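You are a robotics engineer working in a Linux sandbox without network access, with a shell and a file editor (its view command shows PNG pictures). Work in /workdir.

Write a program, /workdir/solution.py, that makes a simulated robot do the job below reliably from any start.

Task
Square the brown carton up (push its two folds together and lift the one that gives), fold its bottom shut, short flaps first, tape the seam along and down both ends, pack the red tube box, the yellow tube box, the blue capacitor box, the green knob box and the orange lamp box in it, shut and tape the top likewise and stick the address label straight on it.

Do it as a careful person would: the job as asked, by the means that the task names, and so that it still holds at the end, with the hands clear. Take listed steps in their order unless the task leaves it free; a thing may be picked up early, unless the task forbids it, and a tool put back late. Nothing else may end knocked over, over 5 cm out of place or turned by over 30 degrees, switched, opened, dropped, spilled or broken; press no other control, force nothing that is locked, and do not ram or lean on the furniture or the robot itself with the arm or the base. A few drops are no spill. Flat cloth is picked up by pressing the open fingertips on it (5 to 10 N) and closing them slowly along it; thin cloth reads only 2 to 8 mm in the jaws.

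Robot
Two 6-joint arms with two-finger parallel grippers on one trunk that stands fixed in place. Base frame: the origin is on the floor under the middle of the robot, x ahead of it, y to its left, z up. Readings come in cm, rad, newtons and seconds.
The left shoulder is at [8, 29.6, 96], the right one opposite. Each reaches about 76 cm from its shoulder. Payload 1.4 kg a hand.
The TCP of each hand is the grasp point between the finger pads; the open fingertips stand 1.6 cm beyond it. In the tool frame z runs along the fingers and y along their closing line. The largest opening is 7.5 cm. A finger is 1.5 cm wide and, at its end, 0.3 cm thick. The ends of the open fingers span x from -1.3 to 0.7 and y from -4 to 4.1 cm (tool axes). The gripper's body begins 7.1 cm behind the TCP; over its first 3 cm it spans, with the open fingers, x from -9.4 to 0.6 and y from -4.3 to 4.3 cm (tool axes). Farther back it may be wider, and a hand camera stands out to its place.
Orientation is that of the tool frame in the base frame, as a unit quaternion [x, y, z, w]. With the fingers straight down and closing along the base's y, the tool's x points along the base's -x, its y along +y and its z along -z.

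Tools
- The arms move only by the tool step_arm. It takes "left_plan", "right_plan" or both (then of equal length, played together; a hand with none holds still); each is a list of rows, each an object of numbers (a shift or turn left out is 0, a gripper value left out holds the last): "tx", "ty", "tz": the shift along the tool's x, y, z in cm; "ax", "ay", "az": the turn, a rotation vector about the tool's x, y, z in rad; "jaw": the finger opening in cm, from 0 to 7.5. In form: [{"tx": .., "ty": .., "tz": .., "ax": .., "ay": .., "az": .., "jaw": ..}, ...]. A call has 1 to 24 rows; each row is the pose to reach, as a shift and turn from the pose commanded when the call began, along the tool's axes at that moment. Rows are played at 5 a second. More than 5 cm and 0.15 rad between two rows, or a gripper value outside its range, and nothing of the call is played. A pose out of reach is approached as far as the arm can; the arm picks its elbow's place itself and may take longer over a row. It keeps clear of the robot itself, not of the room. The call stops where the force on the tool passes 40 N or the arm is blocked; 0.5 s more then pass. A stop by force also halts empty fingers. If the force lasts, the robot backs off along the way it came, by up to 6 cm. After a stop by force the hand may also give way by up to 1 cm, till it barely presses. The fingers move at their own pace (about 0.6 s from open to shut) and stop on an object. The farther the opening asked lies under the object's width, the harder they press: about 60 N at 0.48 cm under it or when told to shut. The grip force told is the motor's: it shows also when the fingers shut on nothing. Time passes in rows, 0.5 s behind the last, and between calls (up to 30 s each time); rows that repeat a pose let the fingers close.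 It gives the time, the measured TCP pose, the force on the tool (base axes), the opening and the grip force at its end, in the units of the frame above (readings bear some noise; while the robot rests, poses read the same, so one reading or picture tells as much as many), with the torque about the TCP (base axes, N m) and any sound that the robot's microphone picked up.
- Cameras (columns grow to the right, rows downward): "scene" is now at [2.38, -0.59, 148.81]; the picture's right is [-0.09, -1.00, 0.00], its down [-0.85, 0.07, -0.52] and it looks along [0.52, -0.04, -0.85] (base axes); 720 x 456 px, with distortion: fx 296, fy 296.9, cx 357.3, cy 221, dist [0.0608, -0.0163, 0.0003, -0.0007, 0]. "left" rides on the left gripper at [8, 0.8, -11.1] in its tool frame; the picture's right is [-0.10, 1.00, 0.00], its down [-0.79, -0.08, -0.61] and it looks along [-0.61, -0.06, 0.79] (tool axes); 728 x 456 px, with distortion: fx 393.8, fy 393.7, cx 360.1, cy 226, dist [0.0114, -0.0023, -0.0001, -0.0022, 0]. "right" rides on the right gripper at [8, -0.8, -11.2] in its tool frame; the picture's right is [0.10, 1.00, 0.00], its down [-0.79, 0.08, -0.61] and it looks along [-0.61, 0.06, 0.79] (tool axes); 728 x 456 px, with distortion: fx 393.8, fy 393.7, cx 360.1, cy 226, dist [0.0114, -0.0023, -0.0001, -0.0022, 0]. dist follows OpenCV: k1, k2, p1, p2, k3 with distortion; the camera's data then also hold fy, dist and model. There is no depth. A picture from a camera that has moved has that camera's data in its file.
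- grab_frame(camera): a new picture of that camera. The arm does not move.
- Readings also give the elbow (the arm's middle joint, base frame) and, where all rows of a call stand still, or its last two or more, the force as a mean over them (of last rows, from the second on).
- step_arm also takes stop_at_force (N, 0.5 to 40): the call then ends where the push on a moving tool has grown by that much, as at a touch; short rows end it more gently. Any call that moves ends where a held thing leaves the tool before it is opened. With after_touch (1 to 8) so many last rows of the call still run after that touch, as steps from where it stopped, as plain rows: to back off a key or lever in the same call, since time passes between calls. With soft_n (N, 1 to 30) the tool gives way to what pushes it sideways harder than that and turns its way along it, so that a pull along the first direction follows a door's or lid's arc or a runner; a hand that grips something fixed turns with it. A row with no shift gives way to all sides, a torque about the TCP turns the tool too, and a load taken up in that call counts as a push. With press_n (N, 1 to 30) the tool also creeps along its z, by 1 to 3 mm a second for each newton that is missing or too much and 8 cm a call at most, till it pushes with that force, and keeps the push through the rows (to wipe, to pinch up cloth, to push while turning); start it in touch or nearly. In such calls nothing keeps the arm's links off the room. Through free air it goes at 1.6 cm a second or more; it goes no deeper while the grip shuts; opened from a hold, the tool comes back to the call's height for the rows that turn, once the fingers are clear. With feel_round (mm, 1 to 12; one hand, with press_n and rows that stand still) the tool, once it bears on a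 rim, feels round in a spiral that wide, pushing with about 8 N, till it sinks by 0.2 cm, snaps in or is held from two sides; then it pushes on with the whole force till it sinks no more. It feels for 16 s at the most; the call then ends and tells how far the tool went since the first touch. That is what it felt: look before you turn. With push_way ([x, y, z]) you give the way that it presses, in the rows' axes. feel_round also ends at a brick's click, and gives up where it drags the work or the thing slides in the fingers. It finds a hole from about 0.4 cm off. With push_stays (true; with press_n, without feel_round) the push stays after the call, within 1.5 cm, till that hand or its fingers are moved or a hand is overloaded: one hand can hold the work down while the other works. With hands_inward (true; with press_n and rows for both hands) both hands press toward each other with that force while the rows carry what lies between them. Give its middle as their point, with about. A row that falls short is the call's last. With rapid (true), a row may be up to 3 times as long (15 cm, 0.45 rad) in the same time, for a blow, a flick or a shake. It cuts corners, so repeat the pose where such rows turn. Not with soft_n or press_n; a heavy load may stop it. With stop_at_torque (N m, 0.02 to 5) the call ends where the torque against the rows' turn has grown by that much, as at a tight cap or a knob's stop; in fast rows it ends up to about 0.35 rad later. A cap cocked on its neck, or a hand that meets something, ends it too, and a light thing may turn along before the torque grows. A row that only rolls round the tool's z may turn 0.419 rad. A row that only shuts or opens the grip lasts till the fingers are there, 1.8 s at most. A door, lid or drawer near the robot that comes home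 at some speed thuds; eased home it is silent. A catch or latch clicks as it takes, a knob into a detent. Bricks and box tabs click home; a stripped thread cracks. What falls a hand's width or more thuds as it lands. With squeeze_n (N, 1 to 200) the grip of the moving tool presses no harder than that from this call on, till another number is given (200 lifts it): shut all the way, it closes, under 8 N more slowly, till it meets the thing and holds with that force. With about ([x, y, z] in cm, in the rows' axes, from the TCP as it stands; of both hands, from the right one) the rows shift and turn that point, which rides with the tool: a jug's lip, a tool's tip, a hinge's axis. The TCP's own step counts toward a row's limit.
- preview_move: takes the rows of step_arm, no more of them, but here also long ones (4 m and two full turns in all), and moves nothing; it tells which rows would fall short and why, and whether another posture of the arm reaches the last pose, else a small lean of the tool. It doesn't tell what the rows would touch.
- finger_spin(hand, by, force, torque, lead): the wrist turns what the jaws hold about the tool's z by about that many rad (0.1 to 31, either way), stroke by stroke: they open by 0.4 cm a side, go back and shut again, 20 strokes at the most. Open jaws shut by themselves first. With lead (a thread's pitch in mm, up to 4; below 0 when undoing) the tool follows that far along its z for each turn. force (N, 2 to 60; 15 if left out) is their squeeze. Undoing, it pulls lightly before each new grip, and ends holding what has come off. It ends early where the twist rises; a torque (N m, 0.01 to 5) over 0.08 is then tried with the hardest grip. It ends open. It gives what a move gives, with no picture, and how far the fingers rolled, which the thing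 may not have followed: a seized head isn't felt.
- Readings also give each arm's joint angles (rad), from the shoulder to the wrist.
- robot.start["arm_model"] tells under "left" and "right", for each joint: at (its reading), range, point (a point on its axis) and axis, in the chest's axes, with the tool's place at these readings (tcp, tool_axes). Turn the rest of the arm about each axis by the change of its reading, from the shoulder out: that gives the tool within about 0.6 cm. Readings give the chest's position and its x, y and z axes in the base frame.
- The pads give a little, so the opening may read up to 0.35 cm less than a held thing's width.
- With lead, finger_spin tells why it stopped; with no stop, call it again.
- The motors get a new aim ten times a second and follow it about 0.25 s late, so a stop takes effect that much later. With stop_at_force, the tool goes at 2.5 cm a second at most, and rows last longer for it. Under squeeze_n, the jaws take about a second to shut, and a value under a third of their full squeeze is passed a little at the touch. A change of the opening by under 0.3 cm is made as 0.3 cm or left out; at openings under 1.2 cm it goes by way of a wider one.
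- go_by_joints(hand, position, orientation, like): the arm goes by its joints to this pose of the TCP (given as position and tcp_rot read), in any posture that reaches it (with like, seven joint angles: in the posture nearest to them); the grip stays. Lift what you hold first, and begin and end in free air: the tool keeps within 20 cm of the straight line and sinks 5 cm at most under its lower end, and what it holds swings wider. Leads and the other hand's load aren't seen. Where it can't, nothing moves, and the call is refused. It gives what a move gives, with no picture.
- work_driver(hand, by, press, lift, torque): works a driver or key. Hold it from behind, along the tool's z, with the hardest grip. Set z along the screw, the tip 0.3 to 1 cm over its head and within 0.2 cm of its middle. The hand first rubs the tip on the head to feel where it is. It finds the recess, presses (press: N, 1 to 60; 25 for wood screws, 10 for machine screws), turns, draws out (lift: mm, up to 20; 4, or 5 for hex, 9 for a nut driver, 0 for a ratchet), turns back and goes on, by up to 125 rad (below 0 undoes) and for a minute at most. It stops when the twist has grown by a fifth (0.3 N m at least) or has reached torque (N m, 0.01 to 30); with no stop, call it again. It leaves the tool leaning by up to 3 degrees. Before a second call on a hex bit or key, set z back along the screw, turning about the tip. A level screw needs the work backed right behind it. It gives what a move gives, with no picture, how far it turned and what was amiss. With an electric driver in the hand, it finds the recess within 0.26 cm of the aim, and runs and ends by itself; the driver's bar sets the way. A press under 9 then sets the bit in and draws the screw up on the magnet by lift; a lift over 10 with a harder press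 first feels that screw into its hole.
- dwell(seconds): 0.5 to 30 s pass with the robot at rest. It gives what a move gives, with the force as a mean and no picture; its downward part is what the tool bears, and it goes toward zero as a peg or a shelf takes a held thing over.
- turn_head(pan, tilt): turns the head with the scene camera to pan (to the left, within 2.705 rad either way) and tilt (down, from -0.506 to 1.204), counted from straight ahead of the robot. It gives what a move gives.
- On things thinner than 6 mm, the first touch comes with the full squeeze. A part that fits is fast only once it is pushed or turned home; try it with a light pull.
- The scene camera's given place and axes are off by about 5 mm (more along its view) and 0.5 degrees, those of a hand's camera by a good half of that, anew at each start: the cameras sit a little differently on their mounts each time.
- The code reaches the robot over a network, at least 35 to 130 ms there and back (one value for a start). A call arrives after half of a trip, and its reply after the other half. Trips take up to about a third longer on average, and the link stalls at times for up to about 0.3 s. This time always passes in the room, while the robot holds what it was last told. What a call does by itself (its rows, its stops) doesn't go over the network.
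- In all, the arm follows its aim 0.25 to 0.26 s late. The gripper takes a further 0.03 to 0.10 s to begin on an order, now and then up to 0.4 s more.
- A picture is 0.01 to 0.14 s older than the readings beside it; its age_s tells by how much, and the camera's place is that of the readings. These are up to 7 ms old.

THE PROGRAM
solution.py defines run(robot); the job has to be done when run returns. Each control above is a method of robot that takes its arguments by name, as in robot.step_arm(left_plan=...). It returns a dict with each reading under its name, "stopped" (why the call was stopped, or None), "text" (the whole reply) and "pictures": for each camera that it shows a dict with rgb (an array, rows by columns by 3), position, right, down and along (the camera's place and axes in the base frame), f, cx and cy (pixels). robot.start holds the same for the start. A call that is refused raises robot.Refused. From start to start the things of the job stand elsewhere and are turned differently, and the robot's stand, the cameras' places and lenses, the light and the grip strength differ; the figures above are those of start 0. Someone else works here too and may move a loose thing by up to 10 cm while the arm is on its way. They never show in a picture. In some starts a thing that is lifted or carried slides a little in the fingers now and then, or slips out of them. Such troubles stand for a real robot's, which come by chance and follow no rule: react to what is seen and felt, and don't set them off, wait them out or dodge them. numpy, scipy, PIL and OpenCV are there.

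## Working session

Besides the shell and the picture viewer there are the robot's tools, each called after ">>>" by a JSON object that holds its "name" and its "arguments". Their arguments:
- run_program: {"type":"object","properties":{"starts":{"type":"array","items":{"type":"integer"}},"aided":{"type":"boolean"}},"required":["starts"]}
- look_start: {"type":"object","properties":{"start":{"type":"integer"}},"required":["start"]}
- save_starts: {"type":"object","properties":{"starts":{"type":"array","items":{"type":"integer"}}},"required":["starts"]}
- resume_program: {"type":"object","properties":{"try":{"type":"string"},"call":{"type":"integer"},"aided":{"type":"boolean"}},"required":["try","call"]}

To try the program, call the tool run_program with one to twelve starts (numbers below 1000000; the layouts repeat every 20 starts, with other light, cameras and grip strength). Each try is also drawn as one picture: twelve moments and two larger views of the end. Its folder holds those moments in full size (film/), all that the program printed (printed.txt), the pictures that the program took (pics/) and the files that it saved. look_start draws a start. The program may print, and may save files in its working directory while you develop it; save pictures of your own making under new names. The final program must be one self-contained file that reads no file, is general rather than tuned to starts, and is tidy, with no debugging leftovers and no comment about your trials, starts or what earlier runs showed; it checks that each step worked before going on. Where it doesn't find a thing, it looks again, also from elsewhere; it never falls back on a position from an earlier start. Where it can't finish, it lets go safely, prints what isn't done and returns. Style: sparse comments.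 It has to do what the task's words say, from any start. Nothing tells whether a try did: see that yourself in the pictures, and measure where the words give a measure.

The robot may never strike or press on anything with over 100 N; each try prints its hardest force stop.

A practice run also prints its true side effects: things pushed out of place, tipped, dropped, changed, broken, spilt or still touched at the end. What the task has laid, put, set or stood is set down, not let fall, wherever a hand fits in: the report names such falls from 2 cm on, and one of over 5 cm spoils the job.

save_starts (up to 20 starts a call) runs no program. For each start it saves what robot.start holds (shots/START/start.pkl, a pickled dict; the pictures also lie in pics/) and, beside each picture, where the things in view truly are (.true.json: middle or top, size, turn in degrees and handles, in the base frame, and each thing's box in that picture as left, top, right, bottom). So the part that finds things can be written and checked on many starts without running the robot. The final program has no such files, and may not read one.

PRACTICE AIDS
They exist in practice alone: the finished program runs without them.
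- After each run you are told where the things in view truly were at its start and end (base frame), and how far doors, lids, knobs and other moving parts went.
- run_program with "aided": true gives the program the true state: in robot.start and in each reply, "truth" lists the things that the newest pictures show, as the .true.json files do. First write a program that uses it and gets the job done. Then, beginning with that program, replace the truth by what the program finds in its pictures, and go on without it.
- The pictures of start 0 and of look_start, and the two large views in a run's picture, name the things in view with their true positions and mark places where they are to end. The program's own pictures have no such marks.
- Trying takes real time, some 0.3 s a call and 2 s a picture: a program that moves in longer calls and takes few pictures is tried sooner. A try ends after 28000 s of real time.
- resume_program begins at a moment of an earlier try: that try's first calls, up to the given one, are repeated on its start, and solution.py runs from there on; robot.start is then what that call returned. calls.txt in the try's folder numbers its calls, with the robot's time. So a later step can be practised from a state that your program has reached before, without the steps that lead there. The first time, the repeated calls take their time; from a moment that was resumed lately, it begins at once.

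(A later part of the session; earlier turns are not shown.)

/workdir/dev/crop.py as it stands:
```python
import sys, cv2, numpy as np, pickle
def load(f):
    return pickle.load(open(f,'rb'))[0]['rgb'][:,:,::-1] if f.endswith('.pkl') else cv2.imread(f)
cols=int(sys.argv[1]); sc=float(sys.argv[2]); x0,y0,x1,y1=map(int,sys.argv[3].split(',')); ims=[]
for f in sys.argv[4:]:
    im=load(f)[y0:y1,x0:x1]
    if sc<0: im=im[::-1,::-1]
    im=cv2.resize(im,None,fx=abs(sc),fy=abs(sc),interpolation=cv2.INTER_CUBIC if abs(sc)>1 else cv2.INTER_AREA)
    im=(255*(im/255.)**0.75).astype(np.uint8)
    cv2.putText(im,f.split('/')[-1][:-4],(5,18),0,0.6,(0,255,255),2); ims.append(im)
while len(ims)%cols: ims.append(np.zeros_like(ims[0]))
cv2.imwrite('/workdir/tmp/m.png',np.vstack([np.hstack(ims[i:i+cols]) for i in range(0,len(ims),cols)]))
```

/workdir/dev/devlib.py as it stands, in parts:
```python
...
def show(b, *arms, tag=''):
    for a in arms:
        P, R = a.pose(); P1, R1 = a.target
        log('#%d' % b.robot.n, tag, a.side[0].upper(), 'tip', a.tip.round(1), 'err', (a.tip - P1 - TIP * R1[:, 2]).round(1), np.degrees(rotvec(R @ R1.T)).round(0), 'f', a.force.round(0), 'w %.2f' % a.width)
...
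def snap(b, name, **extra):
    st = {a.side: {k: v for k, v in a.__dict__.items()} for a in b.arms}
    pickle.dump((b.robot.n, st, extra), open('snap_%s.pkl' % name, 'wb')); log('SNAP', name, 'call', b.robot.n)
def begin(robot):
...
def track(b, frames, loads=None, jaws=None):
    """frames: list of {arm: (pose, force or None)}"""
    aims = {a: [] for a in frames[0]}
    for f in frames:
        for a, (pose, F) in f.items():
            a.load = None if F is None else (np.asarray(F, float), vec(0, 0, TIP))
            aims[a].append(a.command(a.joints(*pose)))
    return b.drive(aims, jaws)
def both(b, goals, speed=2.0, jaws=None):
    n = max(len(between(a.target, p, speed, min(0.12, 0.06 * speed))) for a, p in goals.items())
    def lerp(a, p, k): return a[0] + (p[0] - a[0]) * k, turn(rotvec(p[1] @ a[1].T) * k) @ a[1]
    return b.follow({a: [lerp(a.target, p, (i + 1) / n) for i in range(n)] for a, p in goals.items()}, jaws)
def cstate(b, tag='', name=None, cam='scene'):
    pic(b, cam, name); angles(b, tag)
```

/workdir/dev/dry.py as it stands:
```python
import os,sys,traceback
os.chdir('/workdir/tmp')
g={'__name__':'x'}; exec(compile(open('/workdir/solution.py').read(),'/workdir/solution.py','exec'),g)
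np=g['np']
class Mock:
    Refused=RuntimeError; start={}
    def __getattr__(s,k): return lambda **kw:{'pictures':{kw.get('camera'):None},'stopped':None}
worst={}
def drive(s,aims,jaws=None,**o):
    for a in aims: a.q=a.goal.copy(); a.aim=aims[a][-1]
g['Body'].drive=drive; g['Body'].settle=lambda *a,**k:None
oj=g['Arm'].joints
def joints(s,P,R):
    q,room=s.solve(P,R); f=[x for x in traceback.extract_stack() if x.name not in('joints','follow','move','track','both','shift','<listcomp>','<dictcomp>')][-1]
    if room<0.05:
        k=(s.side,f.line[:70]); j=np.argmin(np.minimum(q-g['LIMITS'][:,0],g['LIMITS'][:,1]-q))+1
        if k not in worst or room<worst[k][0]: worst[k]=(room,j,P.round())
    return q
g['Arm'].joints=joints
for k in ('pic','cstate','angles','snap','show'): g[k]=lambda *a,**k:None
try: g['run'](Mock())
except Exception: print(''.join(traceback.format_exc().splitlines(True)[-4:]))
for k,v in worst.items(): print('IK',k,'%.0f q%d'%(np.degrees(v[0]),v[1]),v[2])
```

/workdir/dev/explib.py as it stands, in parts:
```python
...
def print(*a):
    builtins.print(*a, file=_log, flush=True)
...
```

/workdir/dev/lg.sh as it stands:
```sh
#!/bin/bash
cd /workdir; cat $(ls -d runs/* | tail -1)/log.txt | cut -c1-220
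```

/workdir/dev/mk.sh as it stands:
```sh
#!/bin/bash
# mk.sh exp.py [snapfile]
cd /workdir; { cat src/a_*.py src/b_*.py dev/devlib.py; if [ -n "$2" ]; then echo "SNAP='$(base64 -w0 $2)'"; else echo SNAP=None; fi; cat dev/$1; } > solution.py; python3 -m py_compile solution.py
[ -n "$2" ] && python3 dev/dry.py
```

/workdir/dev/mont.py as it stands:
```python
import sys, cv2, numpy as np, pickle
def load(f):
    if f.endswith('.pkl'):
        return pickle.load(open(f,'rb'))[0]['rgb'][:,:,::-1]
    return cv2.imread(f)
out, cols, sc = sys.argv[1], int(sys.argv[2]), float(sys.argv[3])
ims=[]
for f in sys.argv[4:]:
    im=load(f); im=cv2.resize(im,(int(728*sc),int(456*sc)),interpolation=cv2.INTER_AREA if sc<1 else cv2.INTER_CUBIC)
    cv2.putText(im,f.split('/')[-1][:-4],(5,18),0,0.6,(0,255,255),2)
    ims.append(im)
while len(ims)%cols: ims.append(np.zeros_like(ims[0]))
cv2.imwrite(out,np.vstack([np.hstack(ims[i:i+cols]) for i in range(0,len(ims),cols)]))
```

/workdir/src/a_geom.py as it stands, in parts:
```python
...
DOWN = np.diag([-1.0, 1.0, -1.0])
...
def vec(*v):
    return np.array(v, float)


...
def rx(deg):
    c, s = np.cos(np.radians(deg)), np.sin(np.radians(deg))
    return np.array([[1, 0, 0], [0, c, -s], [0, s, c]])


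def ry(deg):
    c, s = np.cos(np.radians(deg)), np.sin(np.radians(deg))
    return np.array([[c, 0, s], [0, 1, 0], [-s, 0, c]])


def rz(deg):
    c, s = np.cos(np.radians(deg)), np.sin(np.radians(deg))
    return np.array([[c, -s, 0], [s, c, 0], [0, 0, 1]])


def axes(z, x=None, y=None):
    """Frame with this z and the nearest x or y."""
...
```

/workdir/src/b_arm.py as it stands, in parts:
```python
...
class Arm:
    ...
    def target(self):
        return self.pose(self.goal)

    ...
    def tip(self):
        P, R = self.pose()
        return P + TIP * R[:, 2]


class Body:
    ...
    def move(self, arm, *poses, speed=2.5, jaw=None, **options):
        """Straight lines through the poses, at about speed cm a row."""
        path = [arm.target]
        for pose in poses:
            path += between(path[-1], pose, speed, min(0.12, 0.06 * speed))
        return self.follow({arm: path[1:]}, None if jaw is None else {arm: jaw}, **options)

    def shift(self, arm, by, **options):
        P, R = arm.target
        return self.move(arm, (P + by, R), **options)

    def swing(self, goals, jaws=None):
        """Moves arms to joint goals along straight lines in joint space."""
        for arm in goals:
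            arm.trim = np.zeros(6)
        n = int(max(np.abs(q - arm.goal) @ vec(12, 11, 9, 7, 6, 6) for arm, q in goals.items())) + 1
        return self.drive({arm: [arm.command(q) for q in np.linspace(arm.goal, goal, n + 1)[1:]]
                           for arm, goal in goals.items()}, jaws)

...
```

View /workdir/runs/020_start10/film.png

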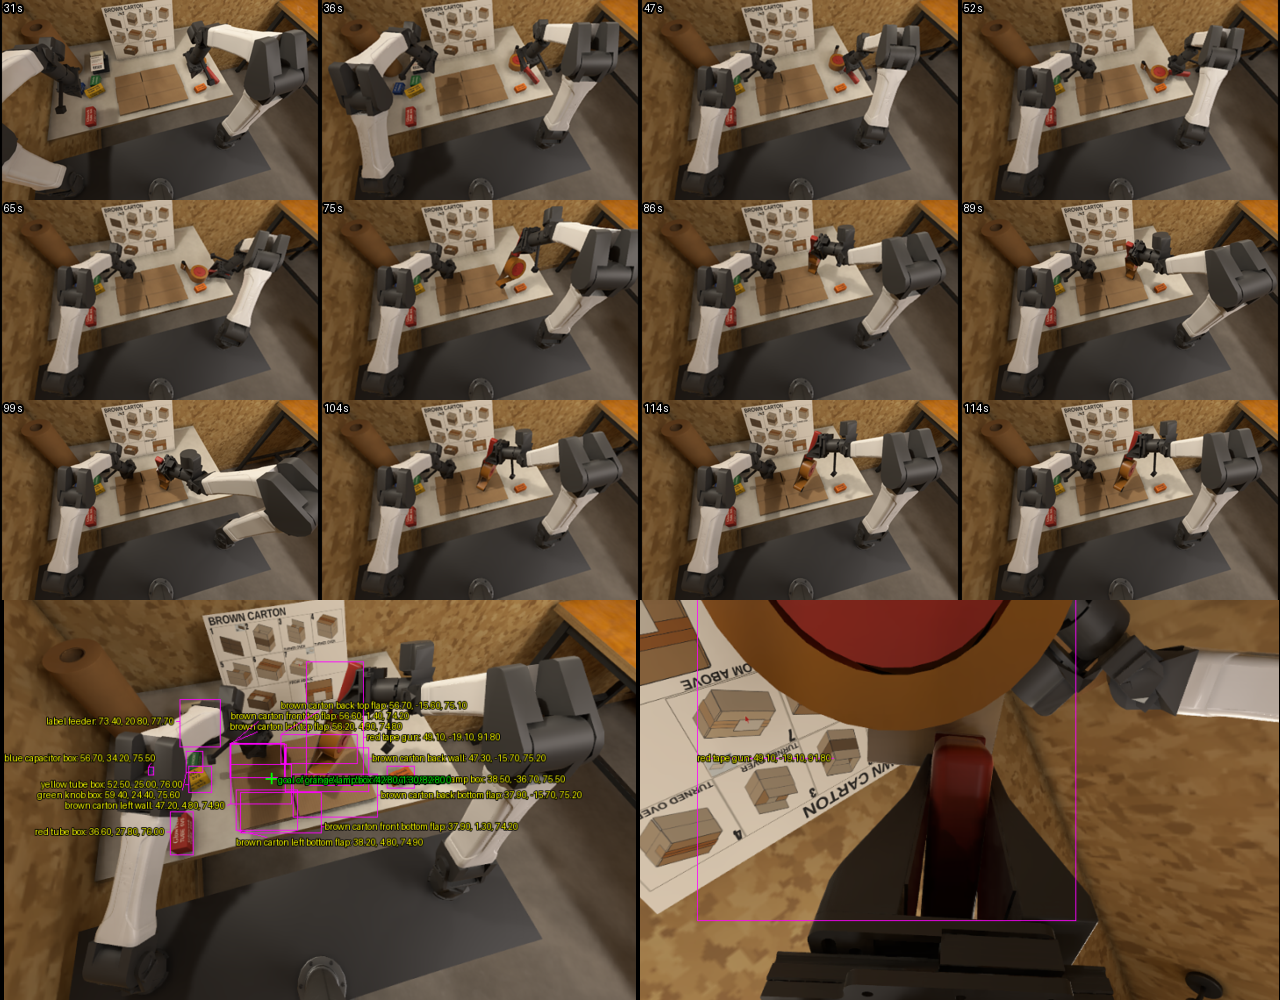

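```bash
cd /workdir; python3 dev/mont.py tmp/m.png 2 0.85 runs/019_start10/pics/036_right.png runs/019_start10/pics/043_right.png runs/020_start10/pics/065_left.png runs/020_start10/pics/079_left.png; grep -h -o "{[^{]*tape gun[^}]*}" shots/0/pics/000_scene.true.json | head -3; python3 -c "
import json
d=json.load(open('/workdir/shots/0/pics/000_scene.true.json'))
for t in (d['things'] if isinstance(d,dict) else d):
    if 'carton' not in t['name'] and 'box' not in t['name']: print(t)
print([k for k in d] if isinstance(d,dict) else '')"
```

```text
{"name": "red tape gun", "centre": [53.4, -43.3, 76.9], "size": [30.7, 12.5, 5.8], "yaw": 10.0, "tilt": 0, "foot_top_z": [74.0, 79.8], "handles": [[44.5, -46.6, 76.9]], "box": [454, 145, 521, 234]}
{'name': 'address label', 'centre': [66.3, 22.7, 81.5], 'size': [7.6, 11.4, 0.0], 'yaw': -113.0, 'tilt': 0, 'foot_top_z': [81.4, 81.6], 'box': [243, 147, 282, 180]}
{'name': 'red tape gun', 'centre': [53.4, -43.3, 76.9], 'size': [30.7, 12.5, 5.8], 'yaw': 10.0, 'tilt': 0, 'foot_top_z': [74.0, 79.8], 'handles': [[44.5, -46.6, 76.9]], 'box': [454, 145, 521, 234]}
['time_s', 'things']
```

View /workdir/tmp/m.png

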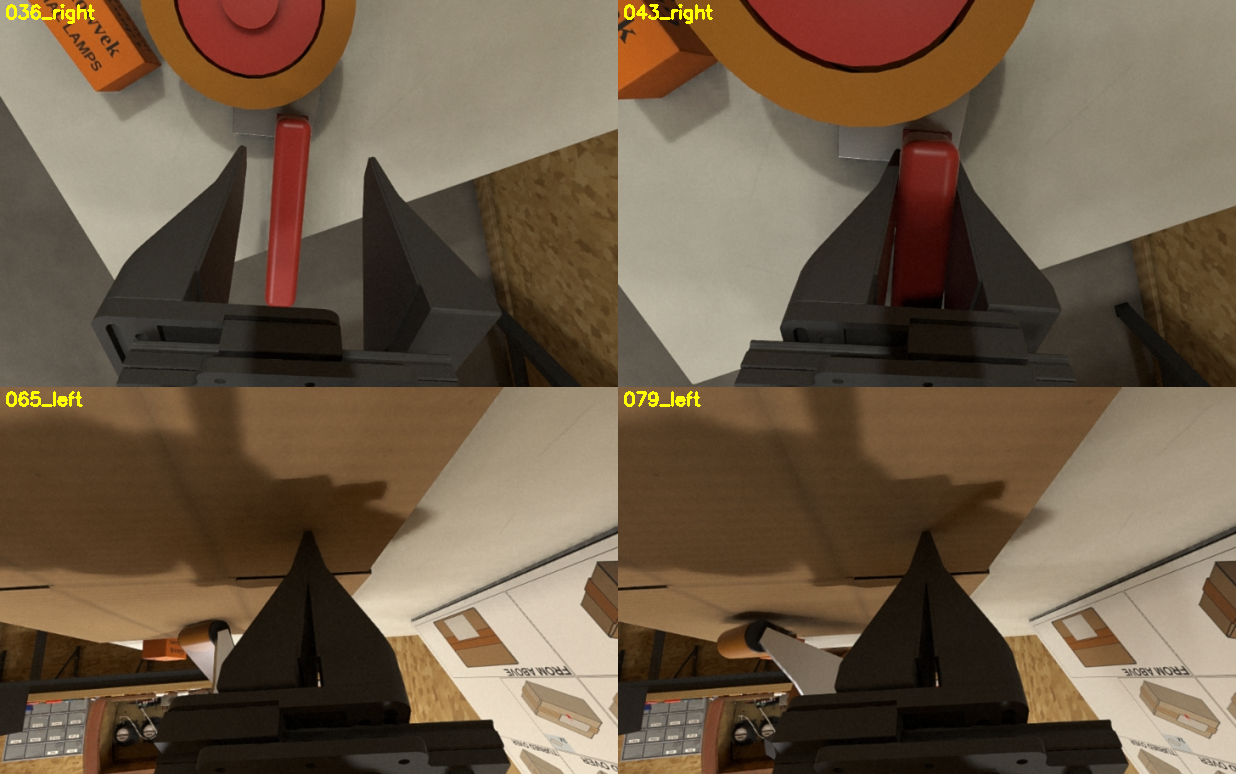

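```bash
cd /workdir; python3 - <<'E'
import glob,cv2,numpy as np
best=[]
for f in glob.glob('runs/0[01]*/pics/*right.png')+glob.glob('shots/*/pics/*right.png'):
    im=cv2.imread(f); h=cv2.cvtColor(im,cv2.COLOR_BGR2HSV)
    m=((h[...,0]<4)|(h[...,0]>175))&(h[...,1]>150)&(h[...,2]>90)
    if 2500<m.sum()<16000:
        ys,xs=np.nonzero(m); best.append((f,int(m.sum()),int(xs.mean()),int(ys.mean())))
for b in sorted(best): print(b)
E
```

```text
('runs/002_start12/pics/000_right.png', 5356, 359, 194)
('runs/003_start0/pics/000_right.png', 3916, 344, 279)
('runs/003_start0/pics/003_right.png', 9568, 343, 182)
('runs/003_start0/pics/005_right.png', 12350, 406, 136)
('runs/003_start0/pics/008_right.png', 13644, 306, 208)
('runs/003_start0/pics/010_right.png', 4130, 369, 324)
('runs/003_start0/pics/012_right.png', 9933, 200, 281)
('runs/003_start0/pics/016_right.png', 11662, 476, 150)
('runs/004_start0/pics/000_right.png', 3916, 344, 279)
('runs/004_start0/pics/004_right.png', 9763, 389, 115)
('runs/005_start0/pics/000_right.png', 3916, 344, 279)
('runs/009_start10/pics/000_right.png', 2777, 208, 251)
('runs/009_start10/pics/072_right.png', 6144, 33, 69)
('runs/009_start30/pics/000_right.png', 3787, 288, 237)
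('runs/009_start30/pics/072_right.png', 6182, 30, 66)
('runs/009_start30/pics/112_right.png', 3182, 52, 54)
('runs/009_start30/pics/115_right.png', 3190, 33, 132)
('runs/009_start50/pics/000_right.png', 4234, 382, 211)
('runs/009_start50/pics/072_right.png', 6730, 33, 62)
('runs/010_start10/pics/000_right.png', 2777, 208, 251)
('runs/011_start10/pics/000_right.png', 2777, 208, 251)
('runs/016_start10/pics/032_right.png', 14213, 397, 132)
('runs/016_start10/pics/041_right.png', 12000, 387, 140)
('runs/017_start10/pics/041_right.png', 12400, 400, 91)
('runs/018_start10/pics/057_right.png', 3882, 238, 36)
('runs/018_start10/pics/059_right.png', 5211, 211, 105)
('runs/018_start10/pics/061_right.png', 5825, 178, 190)
('runs/018_start10/pics/063_right.png', 4944, 212, 93)
('runs/018_start10/pics/074_right.png', 3455, 244, 33)
('runs/018_start10/pics/076_right.png', 4715, 210, 111)
('runs/018_start10/pics/079_right.png', 3314, 170, 178)
('runs/018_start10/pics/081_right.png', 4736, 208, 111)
('runs/018_start10/pics/097_right.png', 3381, 230, 148)
('runs/018_start10/pics/109_right.png', 2803, 100, 17)
('runs/018_start10/pics/114_right.png', 3765, 574, 27)
('runs/018_start10/pics/118_right.png', 3851, 578, 27)
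('runs/018_start10/pics/121_right.png', 3103, 107, 19)
('runs/018_start10/pics/130_right.png', 3576, 215, 52)
('runs/018_start10/pics/133_right.png', 4137, 208, 153)
('runs/018_start10/pics/137_right.png', 3967, 213, 154)
('runs/018_start10/pics/154_right.png', 5015, 143, 53)
('runs/018_start10/pics/156_right.png', 2524, 313, 189)
('runs/018_start10/pics/158_right.png', 6721, 625, 90)
('runs/018_start10/pics/174_right.png', 4139, 105, 267)
('runs/018_start10/pics/179_right.png', 11539, 140, 282)
('runs/018_start10/pics/183_right.png', 2770, 88, 426)
('runs/018_start10/pics/187_right.png', 4449, 588, 34)
('runs/018_start10/pics/206_right.png', 6680, 526, 66)
('runs/018_start10/pics/226_right.png', 5434, 140, 197)
('runs/018_start10/pics/229_right.png', 5370, 353, 42)
('runs/019_start10/pics/053_right.png', 13233, 284, 30)
('shots/0/pics/000_right.png', 3916, 344, 279)
('shots/10/pics/000_right.png', 2777, 208, 251)
('shots/11/pics/000_right.png', 3407, 335, 298)
('shots/12/pics/000_right.png', 6152, 357, 188)
('shots/17/pics/000_right.png', 2540, 608, 208)
('shots/18/pics/000_right.png', 3122, 380, 194)
('shots/19/pics/000_right.png', 3506, 354, 283)
('shots/2/pics/000_right.png', 2711, 411, 262)
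('shots/3/pics/000_right.png', 3180, 342, 276)
('shots/4/pics/000_right.png', 5792, 321, 174)
('shots/6/pics/000_right.png', 5883, 306, 202)
('shots/9/pics/000_right.png', 3585, 319, 262)
```

```bash
cd /workdir; python3 dev/mont.py tmp/m.png 2 0.85 runs/003_start0/pics/010_right.png runs/003_start0/pics/012_right.png runs/003_start0/pics/003_right.png runs/003_start0/pics/008_right.png
```

```text
(no output)
```

View /workdir/tmp/m.png

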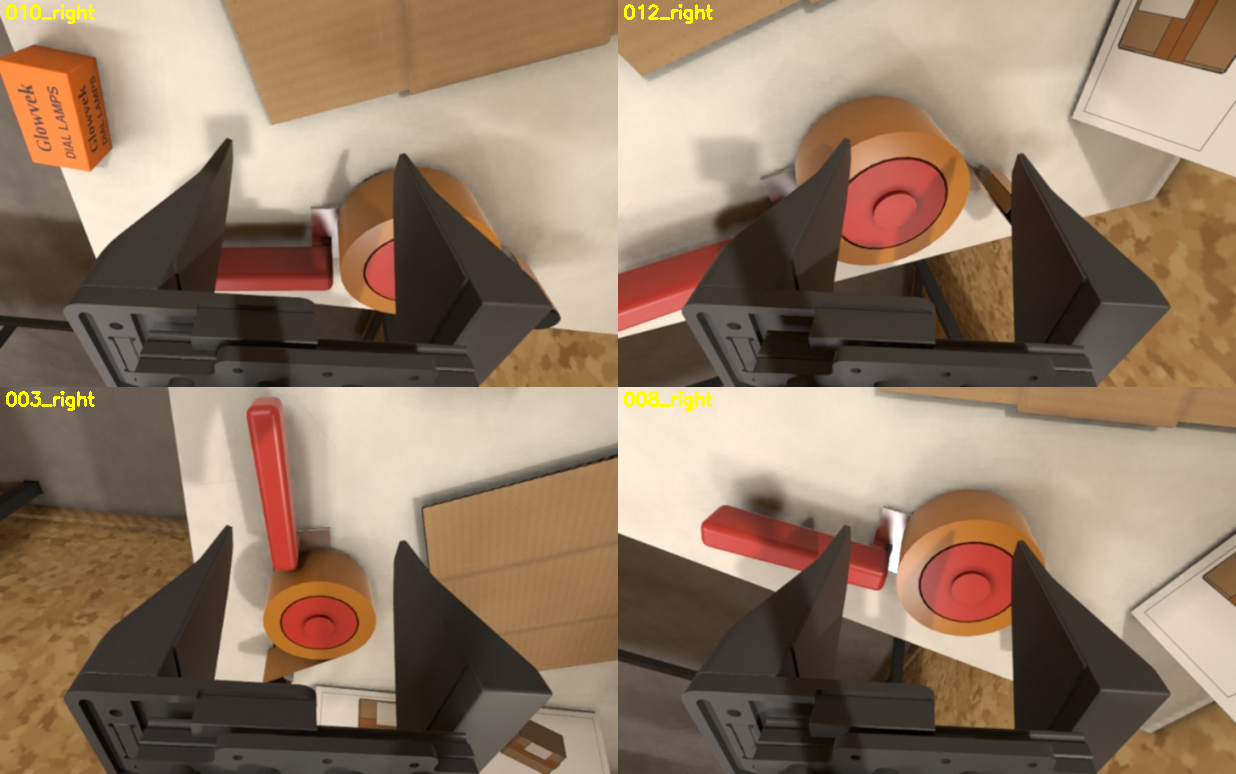

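```bash
cd /workdir; cat > dev/e23.py <<'E'
def run(robot):
    b = begin(robot); L, R = b.arms
    O, W = vec(41.3, -0.3, 92.7), rz(7)
    def hand(a, th, r=6.0, up=0, F=0):
        beta = np.interp(th, [0, 90], [60, 38]); s, c = np.sin(np.radians(th)), np.cos(np.radians(th))
        k = a.sign
        n = vec(-k * c, 0, s)
        Q = W @ ry(-k * np.interp(th, [0, 90], [12, 5]) - 8) @ rx(k * beta) @ rz(-k * 90) @ DOWN
        return tip(O + W @ (vec(-k * 8.6, -k * 1.0, 0) + r * vec(k * s, 0, c) + (0.4 + up) * n), Q), -F * W @ n
    b.swing({a: a.joints(*tip(O + W @ vec(-a.sign * 8, -a.sign * 14, 12), hand(a, 0)[0][1])) for a in b.arms})
    both(b, {a: tip(O + W @ vec(-a.sign * 11.5, -a.sign * 2, 11), hand(a, 0)[0][1]) for a in b.arms})
    both(b, {a: hand(a, 0, 6, 2.5)[0] for a in b.arms}, 1.5)
    def arc(t0, t1, F): track(b, [{a: hand(a, t, F=F * np.clip(t / 15, 0, 1)) for a in b.arms} for t in np.linspace(t0, t1, int(abs(t1 - t0) / 4) + 1)])
    arc(-20, 20, 3); show(b, L, R); cstate(b, '20')
    arc(20, 45, 3); show(b, L, R); cstate(b, '45')
    arc(45, 90, 4); show(b, L, R); cstate(b, '90')
    arc(90, 30, 0); both(b, {a: (a.target[0] + vec(0, -10 * a.sign, 6), a.target[1]) for a in b.arms}); cstate(b, 'rel')
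    snap(b, 'long', truth=b.robot.truth)
E
dev/mk.sh e23.py runs/031_start10/snap_short.pkl
```

```text
IK ('left', 'both(b, {a: tip(O + W @ vec(-a.sign * 11.5, -a.sign * 2, 11), hand(a, ') -6 q6 [ 52.   4. 104.]
IK ('left', 'both(b, {a: hand(a, 0, 6, 2.5)[0] for a in b.arms}, 1.5)') -8 q6 [52.  3. 99.]
IK ('left', 'def arc(t0, t1, F): track(b, [{a: hand(a, t, F=F * np.clip(t / 15, 0, ') -10 q6 [50.  3. 99.]
IK ('left', 'arc(90, 30, 0); both(b, {a: (a.target[0] + vec(0, -10 * a.sign, 6), a.') -4 q6 [ 47.   4. 100.]
```

```bash
cd /workdir; sed -i 's/rz(-k \* 90)/rz(-k * (85 if k > 0 else 72))/' dev/e23.py; dev/mk.sh e23.py runs/031_start10/snap_short.pkl
```

```text
(no output)
```

>>> {"name": "resume_program", "arguments": {"try": "031_start10", "call": 88, "aided": true}}

```text
start 10: the program ran to its end; ended at 190 s after 13 calls; force stops 0; side effects: none; picture: runs/032_start10/film.png
truly, at the start (base frame, cm): brown carton middle [49.0, -0.7, 74.2], turned -90.0 degrees; red tube box middle [36.5, 17.1, 76.0], turned -71.0 degrees; brown carton inside top [44.5, -0.7, 82.8], turned -90.0 degrees; yellow tube box middle [49.8, 18.7, 76.0], turned -156.0 degrees; blue capacitor box middle [56.7, 34.2, 75.5], turned 75.0 degrees; green knob box middle [59.4, 24.4, 75.6], turned -100.0 degrees; orange lamp box middle [38.5, -36.7, 75.5], turned -170.0 degrees; address label middle [68.5, 20.8, 81.5], turned -90.0 degrees; brown carton back bottom flap middle [39.6, -17.7, 75.2], turned to 0.0 degrees (shut 90.0, open 0.0); brown carton front bottom flap middle [39.6, -0.7, 74.2], turned to 0.0 degrees (shut 90.0, open 0.0); brown carton left bottom flap middle [40.0, 2.8, 74.9], turned to 0.0 degrees (shut 90.0, open 0.0);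 brown carton back wall middle [49.0, -17.7, 75.2], turned to 178.0 degrees (shut 90.0, open 0.0); brown carton left wall middle [49.0, 2.8, 74.9], turned to 2.0 degrees (shut 90.0, open 0.0); brown carton back top flap middle [58.4, -17.7, 75.2], turned to 0.0 degrees (shut 90.0, open 0.0); brown carton left top flap middle [58.0, 2.8, 74.9], turned to 0.0 degrees (shut 90.0, open 0.0); brown carton front top flap middle [58.4, -0.7, 74.2], turned to 0.0 degrees (shut 90.0, open 0.0)
truly, at the end (base frame, cm): brown carton middle [35.3, -6.1, 87.6], turned -41.0 degrees; red tube box middle [36.6, 27.8, 76.0], turned -92.0 degrees; brown carton inside top [41.0, 0.4, 92.1], turned -41.0 degrees; yellow tube box middle [56.9, 22.3, 76.0], turned -165.0 degrees; blue capacitor box middle [56.7, 34.2, 75.5], turned 75.0 degrees; green knob box middle [62.1, 24.1, 75.6], turned -75.0 degrees; orange lamp box middle [38.5, -36.7, 75.5], turned -170.0 degrees; address label middle [68.5, 20.8, 81.5], turned -90.0 degrees; brown carton back bottom flap middle [46.6, 6.9, 97.0], turned to 1.5 degrees (shut 90.0, open 0.0); brown carton front bottom flap middle [35.4, -6.1, 97.0], turned to 1.4 degrees (shut 90.0, open 0.0); brown carton left bottom flap middle [34.9, 5.7, 93.8], turned to 69.9 degrees (shut 90.0, open 0.0); brown carton right bottom flap middle [47.2, -4.9, 93.8], turned to 69.9 degrees (shut 90.0, open 0.0); brown carton back wall middle [46.7, 7.0, 87.6], turned to 90.2 degrees (shut 90.0, open 0.0); brown carton right wall middle [50.3, -7.5, 87.6], turned to 89.8 degrees (shut 90.0, open 0.0); brown carton left wall middle [31.8, 8.4, 87.6], turned to 89.8 degrees (shut 90.0, open 0.0); brown carton front top flap middle [35.4, -6.1, 78.3], turned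 to 1.4 degrees (shut 90.0, open 0.0)
truly, parts that move: brown carton back bottom flap turns from 90 (shut) to 0 (open) degrees: 0 at the start, -3.2 to 7.1 on the way, 1.5 at the end; brown carton front bottom flap turns from 90 (shut) to 0 (open) degrees: 0 at the start, -2.9 to 7.2 on the way, 1.4 at the end; brown carton left bottom flap turns from 90 (shut) to 0 (open) degrees: 0 at the start, 0 to 133.3 on the way, 69.9 at the end; brown carton back wall turns from 90 (shut) to 0 (open) degrees: 178 at the start, 90.1 to 178 on the way, 90.2 at the end; brown carton left wall turns from 90 (shut) to 0 (open) degrees: 2 at the start, 2 to 89.9 on the way, 89.8 at the end; brown carton back top flap turns from 90 (shut) to 0 (open) degrees: 0 at the start, 0 to 1 on the way, 0.3 at the end; brown carton left top flap turns from 90 (shut) to 0 (open) degrees: 0 at the start, 0 to 0 on the way, 0 at the end; brown carton front top flap turns from 90 (shut) to 0 (open) degrees: 0 at the start, -8.5 to 1.5 on the way, 1.4 at the end
```

```bash
cd /workdir; dev/lg.sh; d=$(ls -d runs/* | tail -1); python3 dev/crop.py 3 1 170,60,560,330 $d/pics/*scene.png
```

```text
#93  L tip [49.6  3.1 98.9] err [1.5 1.5 0.4] [ 1. -2.  3.] f [14.  5.  3.] w 0.00
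#93  R tip [34.2 -3.1 96.8] err [-0.4 -0.9 -1.7] [-3.  4. -2.] f [-11.  -6.   0.] w 0.00
   20 CARTON ([33.9, -2.8, 87.6], -66.0, 90) bbf=6.9 bw=90.1 fbf=6.7 ftf=-0.1 lbf=70.0 lw=89.9 rbf=70.3 rw=89.9
#95  L tip [49.9  4.  98.7] err [4.1 2.7 1.5] [ 1. -7.  6.] f [14.  8.  6.] w 0.00
#95  R tip [34.8 -2.8 96.3] err [-2.  -0.9 -0.9] [-1.  6.  1.] f [-16.  -9.   3.] w 0.00
   45 CARTON ([34.4, -2.5, 87.6], -64.0, 90) bbf=7.0 bw=90.1 fbf=7.0 ftf=-2.1 lbf=70.0 lw=89.9 rbf=70.3 rw=89.9
#97  L tip [52.   5.1 98.2] err [8.3 4.1 5.1] [ -1. -16.  10.] f [ 8. 15. 17.] w 0.00
#97  R tip [36.1 -2.4 93.3] err [-2.8 -0.8  0.2] [-0.  6.  2.] f [-15. -11.   9.] w 0.00
   90 CARTON ([35.9, -2.0, 87.6], -63.0, 90) bbf=7.1 bw=90.1 fbf=7.2 ftf=-8.5 lbf=70.3 lw=89.9 rbf=70.5 rw=89.9
   rel CARTON ([35.3, -6.1, 87.6], -41.0, 90) bbf=1.5 bw=90.2 fbf=1.4 ftf=1.4 lbf=69.9 lw=89.8 rbf=69.9 rw=89.8
SNAP long call 101
```

View /workdir/tmp/m.png

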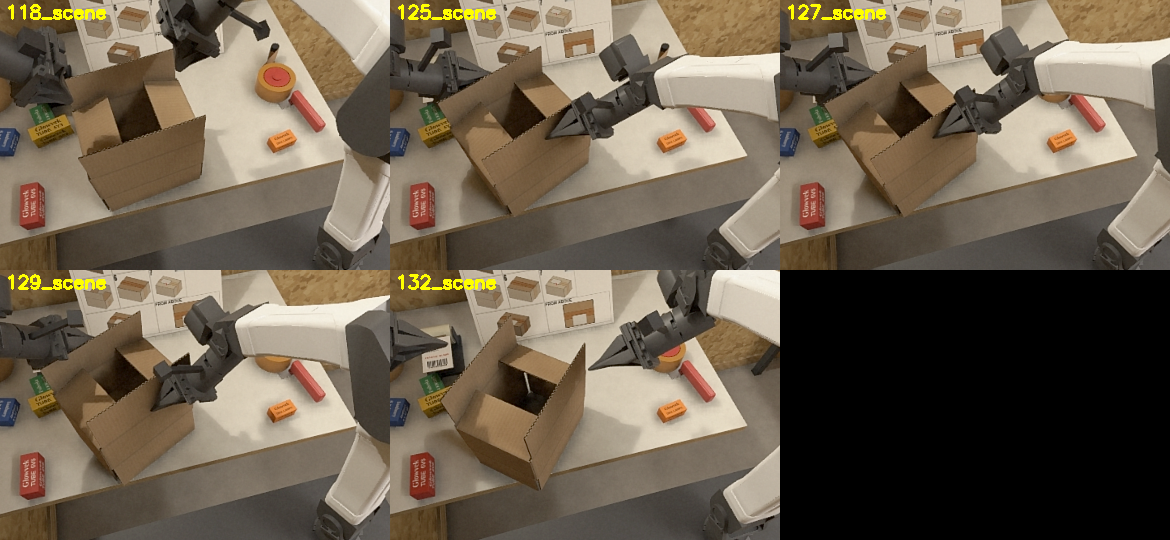

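```bash
cd /workdir
cat > dev/e24.py <<'E'
def run(robot):
    b = begin(robot); L, R = b.arms
    O, W = vec(41.3, -0.3, 92.3), rz(8)
    def hand(a, th, r=6.0, up=0, F=0):
        beta = np.interp(th, [90, 135, 170], [35, 25, 8]); s, c = np.sin(np.radians(th)), np.cos(np.radians(th))
        n = vec(0, -a.sign * c, s)
        return tip(O + W @ (vec(0, -a.sign * 12.1, 0) + r * vec(0, a.sign * s, c) + (0.4 + up) * n), W @ ry(-5) @ rx(a.sign * beta) @ rz(a.sign * 90) @ DOWN), -F * W @ n
    b.shift(L, vec(0, 10, 0))
    def arc(t0, t1, F): track(b, [{R: hand(R, t, F=F)} for t in np.linspace(t0, t1, int(abs(t1 - t0) / 7) + 1)])
    b.move(R, hand(R, 60)[0])
    arc(60, 135, 3); show(b, R); cstate(b, '135')
    arc(135, 150, 4); show(b, R); cstate(b, '150')
    arc(150, 165, 5); show(b, R); cstate(b, '165')
    arc(165, 140, 4); b.robot.dwell(seconds=25)
    arc(140, 55, 0); cstate(b, 'rel')
E
dev/mk.sh e24.py runs/031_start10/snap_short.pkl
```

```text
IK ('left', 'b.shift(L, vec(0, 10, 0))') 1 q4 [ 40.  20. 106.]
```

>>> {"name": "resume_program", "arguments": {"try": "031_start10", "call": 88, "aided": true}}

```text
start 10: the program ran to its end; ended at 204 s after 12 calls; force stops 0; side effects: none; picture: runs/033_start10/film.png
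truly, at the start (base frame, cm): brown carton middle [49.0, -0.7, 74.2], turned -90.0 degrees; red tube box middle [36.5, 17.1, 76.0], turned -71.0 degrees; brown carton inside top [44.5, -0.7, 82.8], turned -90.0 degrees; yellow tube box middle [49.8, 18.7, 76.0], turned -156.0 degrees; blue capacitor box middle [56.7, 34.2, 75.5], turned 75.0 degrees; green knob box middle [59.4, 24.4, 75.6], turned -100.0 degrees; orange lamp box middle [38.5, -36.7, 75.5], turned -170.0 degrees; address label middle [68.5, 20.8, 81.5], turned -90.0 degrees; brown carton back bottom flap middle [39.6, -17.7, 75.2], turned to 0.0 degrees (shut 90.0, open 0.0); brown carton front bottom flap middle [39.6, -0.7, 74.2], turned to 0.0 degrees (shut 90.0, open 0.0); brown carton left bottom flap middle [40.0, 2.8, 74.9], turned to 0.0 degrees (shut 90.0, open 0.0); brown carton back wall middle [49.0, -17.7, 75.2], turned to 178.0 degrees (shut 90.0, open 0.0); brown carton left wall middle [49.0, 2.8, 74.9], turned to 2.0 degrees (shut 90.0, open 0.0); brown carton back top flap middle [58.4, -17.7, 75.2], turned to 0.0 degrees (shut 90.0, open 0.0); brown carton left top flap middle [58.0, 2.8, 74.9], turned to 0.0 degrees (shut 90.0, open 0.0); brown carton front top flap middle [58.4, -0.7, 74.2], turned to 0.0 degrees (shut 90.0, open 0.0)
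truly, at the end (base frame, cm): brown carton middle [33.4, -9.6, 87.6], turned -84.0 degrees; red tube box middle [36.6, 27.8, 76.0], turned -92.0 degrees; brown carton inside top [42.1, -8.7, 92.1], turned -84.0 degrees; yellow tube box middle [56.9, 22.3, 76.0], turned -165.0 degrees; blue capacitor box middle [56.7, 34.2, 75.5], turned 75.0 degrees; green knob box middle [62.1, 24.1, 75.6], turned -75.0 degrees; orange lamp box middle [38.5, -36.7, 75.5], turned -170.0 degrees; address label middle [68.5, 20.8, 81.5], turned -90.0 degrees; brown carton left bottom flap middle [41.1, -1.0, 93.8], turned to 70.1 degrees (shut 90.0, open 0.0); brown carton back bottom flap middle [50.9, -8.4, 97.0], turned to -1.4 degrees (shut 90.0, open 0.0); brown carton front bottom flap middle [33.3, -9.6, 97.0], turned to -1.4 degrees (shut 90.0, open 0.0); brown carton right bottom flap middle [43.1, -17.1, 93.8], turned to 70.2 degrees (shut 90.0, open 0.0); brown carton back wall middle [50.8, -8.4, 87.6], turned to 92.4 degrees (shut 90.0, open 0.0); brown carton left wall middle [40.8, 3.1, 87.6], turned to 87.6 degrees (shut 90.0, open 0.0); brown carton right wall middle [43.4, -21.1, 87.6], turned to 87.6 degrees (shut 90.0, open 0.0); brown carton back top flap middle [50.7, -8.4, 78.3], turned to 1.0 degrees (shut 90.0, open 0.0)
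truly, parts that move: brown carton back bottom flap turns from 90 (shut) to 0 (open) degrees: 0 at the start, -1.5 to 0 on the way, -1.4 at the end; brown carton front bottom flap turns from 90 (shut) to 0 (open) degrees: 0 at the start, -1.5 to 0 on the way, -1.4 at the end; brown carton left bottom flap turns from 90 (shut) to 0 (open) degrees: 0 at the start, 0 to 78.9 on the way, 70.1 at the end; brown carton back wall turns from 90 (shut) to 0 (open) degrees: 178 at the start, 92.3 to 178 on the way, 92.4 at the end; brown carton left wall turns from 90 (shut) to 0 (open) degrees: 2 at the start, 2 to 87.7 on the way, 87.6 at the end; brown carton back top flap turns from 90 (shut) to 0 (open) degrees: 0 at the start, 0 to 1 on the way, 1 at the end; brown carton left top flap turns from 90 (shut) to 0 (open) degrees: 0 at the start, 0 to 0 on the way, 0 at the end; brown carton front top flap turns from 90 (shut) to 0 (open) degrees: 0 at the start, 0 to 0.6 on the way, 0.6 at the end
```

```bash
cd /workdir; dev/lg.sh
```

```text
#91  R tip [42.2 -8.7 87.7] err [-0.2 -0.9 -0.7] [-2.  0. -0.] f [1. 0. 3.] w 0.00
   135 CARTON ([33.2, -6.5, 87.6], -83.0, 90) bbf=-1.5 btf=1.0 bw=92.3 fbf=-1.5 ftf=0.6 lbf=70.0 rbf=115.9 rw=87.7
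#93  R tip [ 42.3 -10.8  86.9] err [-0.2 -1.8 -0.4] [-4.  1. -2.] f [-7. -4. -1.] w 0.00
   150 CARTON ([33.2, -8.3, 87.6], -83.0, 90) bbf=-1.5 btf=1.0 bw=92.5 fbf=-1.4 ftf=0.6 lbf=70.0 rbf=118.5 rw=87.5
#95  R tip [ 42.4 -12.3  86.6] err [-0.4 -1.9 -0. ] [-3.  1. -2.] f [-7. -4.  0.] w 0.00
   165 CARTON ([33.5, -9.6, 87.6], -84.0, 90) bbf=-1.4 btf=1.0 bw=92.5 fbf=-1.4 ftf=0.6 lbf=78.9 rbf=116.1 rw=87.5
   rel CARTON ([33.4, -9.6, 87.6], -84.0, 90) bbf=-1.4 btf=1.0 bw=92.4 fbf=-1.4 lbf=70.1 lw=87.6 rbf=70.2 rw=87.6
```

```bash
cd /workdir; sed -i -e 's/\[35, 25, 8\]/[35, 28, 14]/' -e 's/b.shift(L, vec(0, 10, 0))//' -e 's/{R: hand(R, t, F=F)}/{a: hand(a, t, F=F) for a in b.arms}/' -e 's/b.move(R, hand(R, 60)\[0\])/both(b, {a: hand(a, 60)[0] for a in b.arms})/' -e 's/show(b, R)/show(b, L, R)/g' dev/e24.py; dev/mk.sh e24.py runs/031_start10/snap_short.pkl
```

```text
(no output)
```

>>> {"name": "resume_program", "arguments": {"try": "031_start10", "call": 88, "aided": true}}

```text
start 10: the program ran to its end; ended at 203 s after 11 calls; force stops 0; side effects: none; picture: runs/034_start10/film.png
truly, at the start (base frame, cm): brown carton middle [49.0, -0.7, 74.2], turned -90.0 degrees; red tube box middle [36.5, 17.1, 76.0], turned -71.0 degrees; brown carton inside top [44.5, -0.7, 82.8], turned -90.0 degrees; yellow tube box middle [49.8, 18.7, 76.0], turned -156.0 degrees; blue capacitor box middle [56.7, 34.2, 75.5], turned 75.0 degrees; green knob box middle [59.4, 24.4, 75.6], turned -100.0 degrees; orange lamp box middle [38.5, -36.7, 75.5], turned -170.0 degrees; address label middle [68.5, 20.8, 81.5], turned -90.0 degrees; brown carton back bottom flap middle [39.6, -17.7, 75.2], turned to 0.0 degrees (shut 90.0, open 0.0); brown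 carton front bottom flap middle [39.6, -0.7, 74.2], turned to 0.0 degrees (shut 90.0, open 0.0); brown carton left bottom flap middle [40.0, 2.8, 74.9], turned to 0.0 degrees (shut 90.0, open 0.0); brown carton back wall middle [49.0, -17.7, 75.2], turned to 178.0 degrees (shut 90.0, open 0.0); brown carton left wall middle [49.0, 2.8, 74.9], turned to 2.0 degrees (shut 90.0, open 0.0); brown carton back top flap middle [58.4, -17.7, 75.2], turned to 0.0 degrees (shut 90.0, open 0.0); brown carton left top flap middle [58.0, 2.8, 74.9], turned to 0.0 degrees (shut 90.0, open 0.0); brown carton front top flap middle [58.4, -0.7, 74.2], turned to 0.0 degrees (shut 90.0, open 0.0)
truly, at the end (base frame, cm): brown carton middle [32.5, -1.2, 87.6], turned -83.0 degrees; red tube box middle [36.6, 27.8, 76.0], turned -92.0 degrees; brown carton inside top [41.1, -0.1, 92.1], turned -83.0 degrees; yellow tube box middle [56.9, 22.3, 76.0], turned -165.0 degrees; blue capacitor box middle [56.7, 34.2, 75.5], turned 75.0 degrees; green knob box middle [62.1, 24.1, 75.6], turned -75.0 degrees; orange lamp box middle [38.5, -36.7, 75.5], turned -170.0 degrees; address label middle [68.5, 20.8, 81.5], turned -90.0 degrees; brown carton right bottom flap middle [42.3, -8.2, 92.3], turned to 90.1 degrees (shut 90.0, open 0.0); brown carton left bottom flap middle [40.0, 7.4, 92.3], turned to 90.2 degrees (shut 90.0, open 0.0); brown carton right wall middle [42.7, -12.5, 87.6], turned to 87.9 degrees (shut 90.0, open 0.0); brown carton left wall middle [39.6, 11.7, 87.6], turned to 87.9 degrees (shut 90.0, open 0.0); brown carton front bottom flap middle [32.4, -1.2, 97.0], turned to -1.5 degrees (shut 90.0, open 0.0); brown carton back bottom flap middle [49.9, 0.5, 97.0],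 turned to -1.5 degrees (shut 90.0, open 0.0); brown carton back wall middle [49.8, 0.5, 87.6], turned to 92.1 degrees (shut 90.0, open 0.0); brown carton left top flap middle [39.6, 11.7, 78.7], turned to 0.0 degrees (shut 90.0, open 0.0)
truly, parts that move: brown carton back bottom flap turns from 90 (shut) to 0 (open) degrees: 0 at the start, -1.5 to 0 on the way, -1.5 at the end; brown carton front bottom flap turns from 90 (shut) to 0 (open) degrees: 0 at the start, -1.5 to 0 on the way, -1.5 at the end; brown carton left bottom flap turns from 90 (shut) to 0 (open) degrees: 0 at the start, 0 to 163 on the way, 90.2 at the end; brown carton back wall turns from 90 (shut) to 0 (open) degrees: 178 at the start, 92 to 178 on the way, 92.1 at the end; brown carton left wall turns from 90 (shut) to 0 (open) degrees: 2 at the start, 2 to 88 on the way, 87.9 at the end; brown carton back top flap turns from 90 (shut) to 0 (open) degrees: 0 at the start, 0 to 0 on the way, 0 at the end; brown carton left top flap turns from 90 (shut) to 0 (open) degrees: 0 at the start, 0 to 0 on the way, 0 at the end; brown carton front top flap turns from 90 (shut) to 0 (open) degrees: 0 at the start, 0 to 0.7 on the way, 0.7 at the end
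```

```bash
cd /workdir; dev/lg.sh
```

```text
#90  L tip [40.6  7.3 88.3] err [ 0.3  0.1 -0. ] [-0. -0.  0.] f [ 0. -3.  4.] w 0.00
#90  R tip [42.5 -7.9 88.3] err [ 0.2 -0.1 -0.1] [-0. -0.  0.] f [-1.  3.  5.] w 0.00
   135 CARTON ([32.7, -1.2, 87.6], -82.0, 90) bbf=-1.5 bw=92.2 fbf=-1.5 lbf=136.9 ltf=0.0 lw=87.7 rbf=138.3 rw=87.8
#92  L tip [39.7  8.9 86.9] err [-0.4  0.6 -0.4] [ 1.  1. -0.] f [-6.  2. -1.] w 0.00
#92  R tip [42.6 -9.3 87.1] err [ 0.1 -0.3 -0.2] [-0. -0. -1.] f [-7. -0. -0.] w 0.00
   150 CARTON ([32.6, -1.2, 87.6], -82.0, 90) bbf=-1.5 bw=92.1 fbf=-1.5 ftf=0.7 lbf=158.8 ltf=0.0 lw=87.9 rbf=155.4 rw=87.9
#94  L tip [39.6  9.5 86.6] err [-0.3 -0.2  0. ] [-0.  1. -1.] f [-7. -2.  1.] w 0.00
#94  R tip [ 42.6 -10.   86.8] err [-0.1  0.3  0.2] [ 1.  0. -0.] f [-7.  1.  0.] w 0.00
   165 CARTON ([32.6, -1.2, 87.6], -83.0, 90) bbf=-1.5 bw=92.0 fbf=-1.5 lbf=163.0 ltf=0.0 lw=88.0 rbf=161.8 rw=88.0
   rel CARTON ([32.5, -1.2, 87.6], -83.0, 90) bbf=-1.5 bw=92.1 fbf=-1.5 lbf=90.2 ltf=0.0 lw=87.9 rbf=90.1 rw=87.9
```

```bash
cd /workdir
cat > dev/e25.py <<'E'
def run(robot):
    b = begin(robot); L, R = b.arms
    O, W = vec(41.3, -0.2, 92.4), rz(8)
    def at(p, Q, F=None): return tip(O + W @ p, W @ Q), None if F is None else W @ F
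    QH = ry(-6) @ rx(-42) @ rz(90) @ DOWN
    def long(a, th, r=6.0, up=0, F=0, y=0):
        k = a.sign; s, c = np.sin(np.radians(th)), np.cos(np.radians(th)); n = vec(-k * c, 0, s)
        d = vec(np.interp(th, [0, 90], [0.55, 0.3]), 0.55, -np.interp(th, [0, 90], [0.55, 0.8])) if k > 0 else vec(np.interp(th, [0, 40], [-0.3, 0.05]), -0.8, -np.interp(th, [0, 90], [0.5, 0.9]))
        Q = axes(d, x=vec(0, 0, 1) if k > 0 else vec(0.6, -0.5, 0.6))
        return at(vec(-k * 8.6, y, 0.2) + r * vec(k * s, 0, c) + (0.4 + up) * n, Q, -F * n)
    b.swing({L: L.joints(*at(vec(3.5, -2, 11), QH)[0]), R: R.joints(*long(R, 0, 8, 5, y=-10)[0])})
    b.move(L, at(vec(3.5, -5.8, 6), QH)[0], speed=1.5)
    track(b, [{L: at(vec(3.5, -5.8, z), QH, vec(0, 0, -np.interp(z, [-0.5, 3], [5, 0])))} for z in np.linspace(6, -0.5, 10)]); show(b, L); cstate(b, 'held')
    b.move(R, long(R, 0, 6, 2.5)[0], speed=1.5)
    def arc(a, t0, t1, F): track(b, [{a: long(a, t, F=F * np.clip(t / 90, 0, 1))} for t in np.linspace(t0, t1, int(abs(t1 - t0) / 5) + 1)])
    arc(R, -20, 55, 5); show(b, L, R); cstate(b, 'near 55')
    track(b, [{L: at(vec(4, -5.8 + 0.6 * max(z, 0), z), QH)} for z in np.linspace(-0.5, 11, 10)]); cstate(b, 'left out')
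    arc(R, 55, 90, 7); show(b, R); cstate(b, 'near 90')
    b.move(L, long(L, 0, 11, 2.5, y=3)[0], long(L, 0, 6, 2.5)[0], speed=2)
    arc(L, -20, 90, 6); show(b, L, R); cstate(b, 'far 90')
    snap(b, 'shut', truth=b.robot.truth)
    track(b, [{a: long(a, t) for a in b.arms} for t in np.linspace(90, 25, 10)])
    both(b, {a: (a.target[0] + vec(0, -12 * a.sign, 5), a.target[1]) for a in b.arms}); cstate(b, 'rel')
    snap(b, 'long', truth=b.robot.truth)
E
dev/mk.sh e25.py runs/031_start10/snap_short.pkl
```

```text
IK ('left', 'b.swing({L: L.joints(*at(vec(3.5, -2, 11), QH)[0]), R: R.joints(*long(') -10 q6 [ 45.  -1. 105.]
IK ('right', 'b.swing({L: L.joints(*at(vec(3.5, -2, 11), QH)[0]), R: R.joints(*long(') -36 q6 [ 28. -13. 102.]
IK ('left', 'b.move(L, at(vec(3.5, -5.8, 6), QH)[0], speed=1.5)') -15 q6 [ 45.  -4. 100.]
IK ('left', 'track(b, [{L: at(vec(3.5, -5.8, z), QH, vec(0, 0, -np.interp(z, [-0.5,') -15 q6 [ 45.  -4. 100.]
IK ('right', 'b.move(R, long(R, 0, 6, 2.5)[0], speed=1.5)') -54 q6 [ 29.  -3. 100.]
IK ('right', 'def arc(a, t0, t1, F): track(b, [{a: long(a, t, F=F * np.clip(t / 90, ') -53 q6 [30. -3. 99.]
IK ('left', 'track(b, [{L: at(vec(4, -5.8 + 0.6 * max(z, 0), z), QH)} for z in np.l') -14 q6 [46. -4. 93.]
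IK ('left', 'b.move(L, long(L, 0, 11, 2.5, y=3)[0], long(L, 0, 6, 2.5)[0], speed=2)') -24 q4 [ 53.   6. 104.]
IK ('left', 'def arc(a, t0, t1, F): track(b, [{a: long(a, t, F=F * np.clip(t / 90, ') -53 q6 [44.  1. 96.]
IK ('left', 'track(b, [{a: long(a, t) for a in b.arms} for t in np.linspace(90, 25,') -53 q6 [44.  1. 96.]
IK ('right', 'track(b, [{a: long(a, t) for a in b.arms} for t in np.linspace(90, 25,') -44 q6 [34. -2. 99.]
IK ('left', 'both(b, {a: (a.target[0] + vec(0, -12 * a.sign, 5), a.target[1]) for a') -41 q6 [ 48.   4. 100.]
IK ('right', 'both(b, {a: (a.target[0] + vec(0, -12 * a.sign, 5), a.target[1]) for a') -42 q6 [ 34.  -4. 100.]
```

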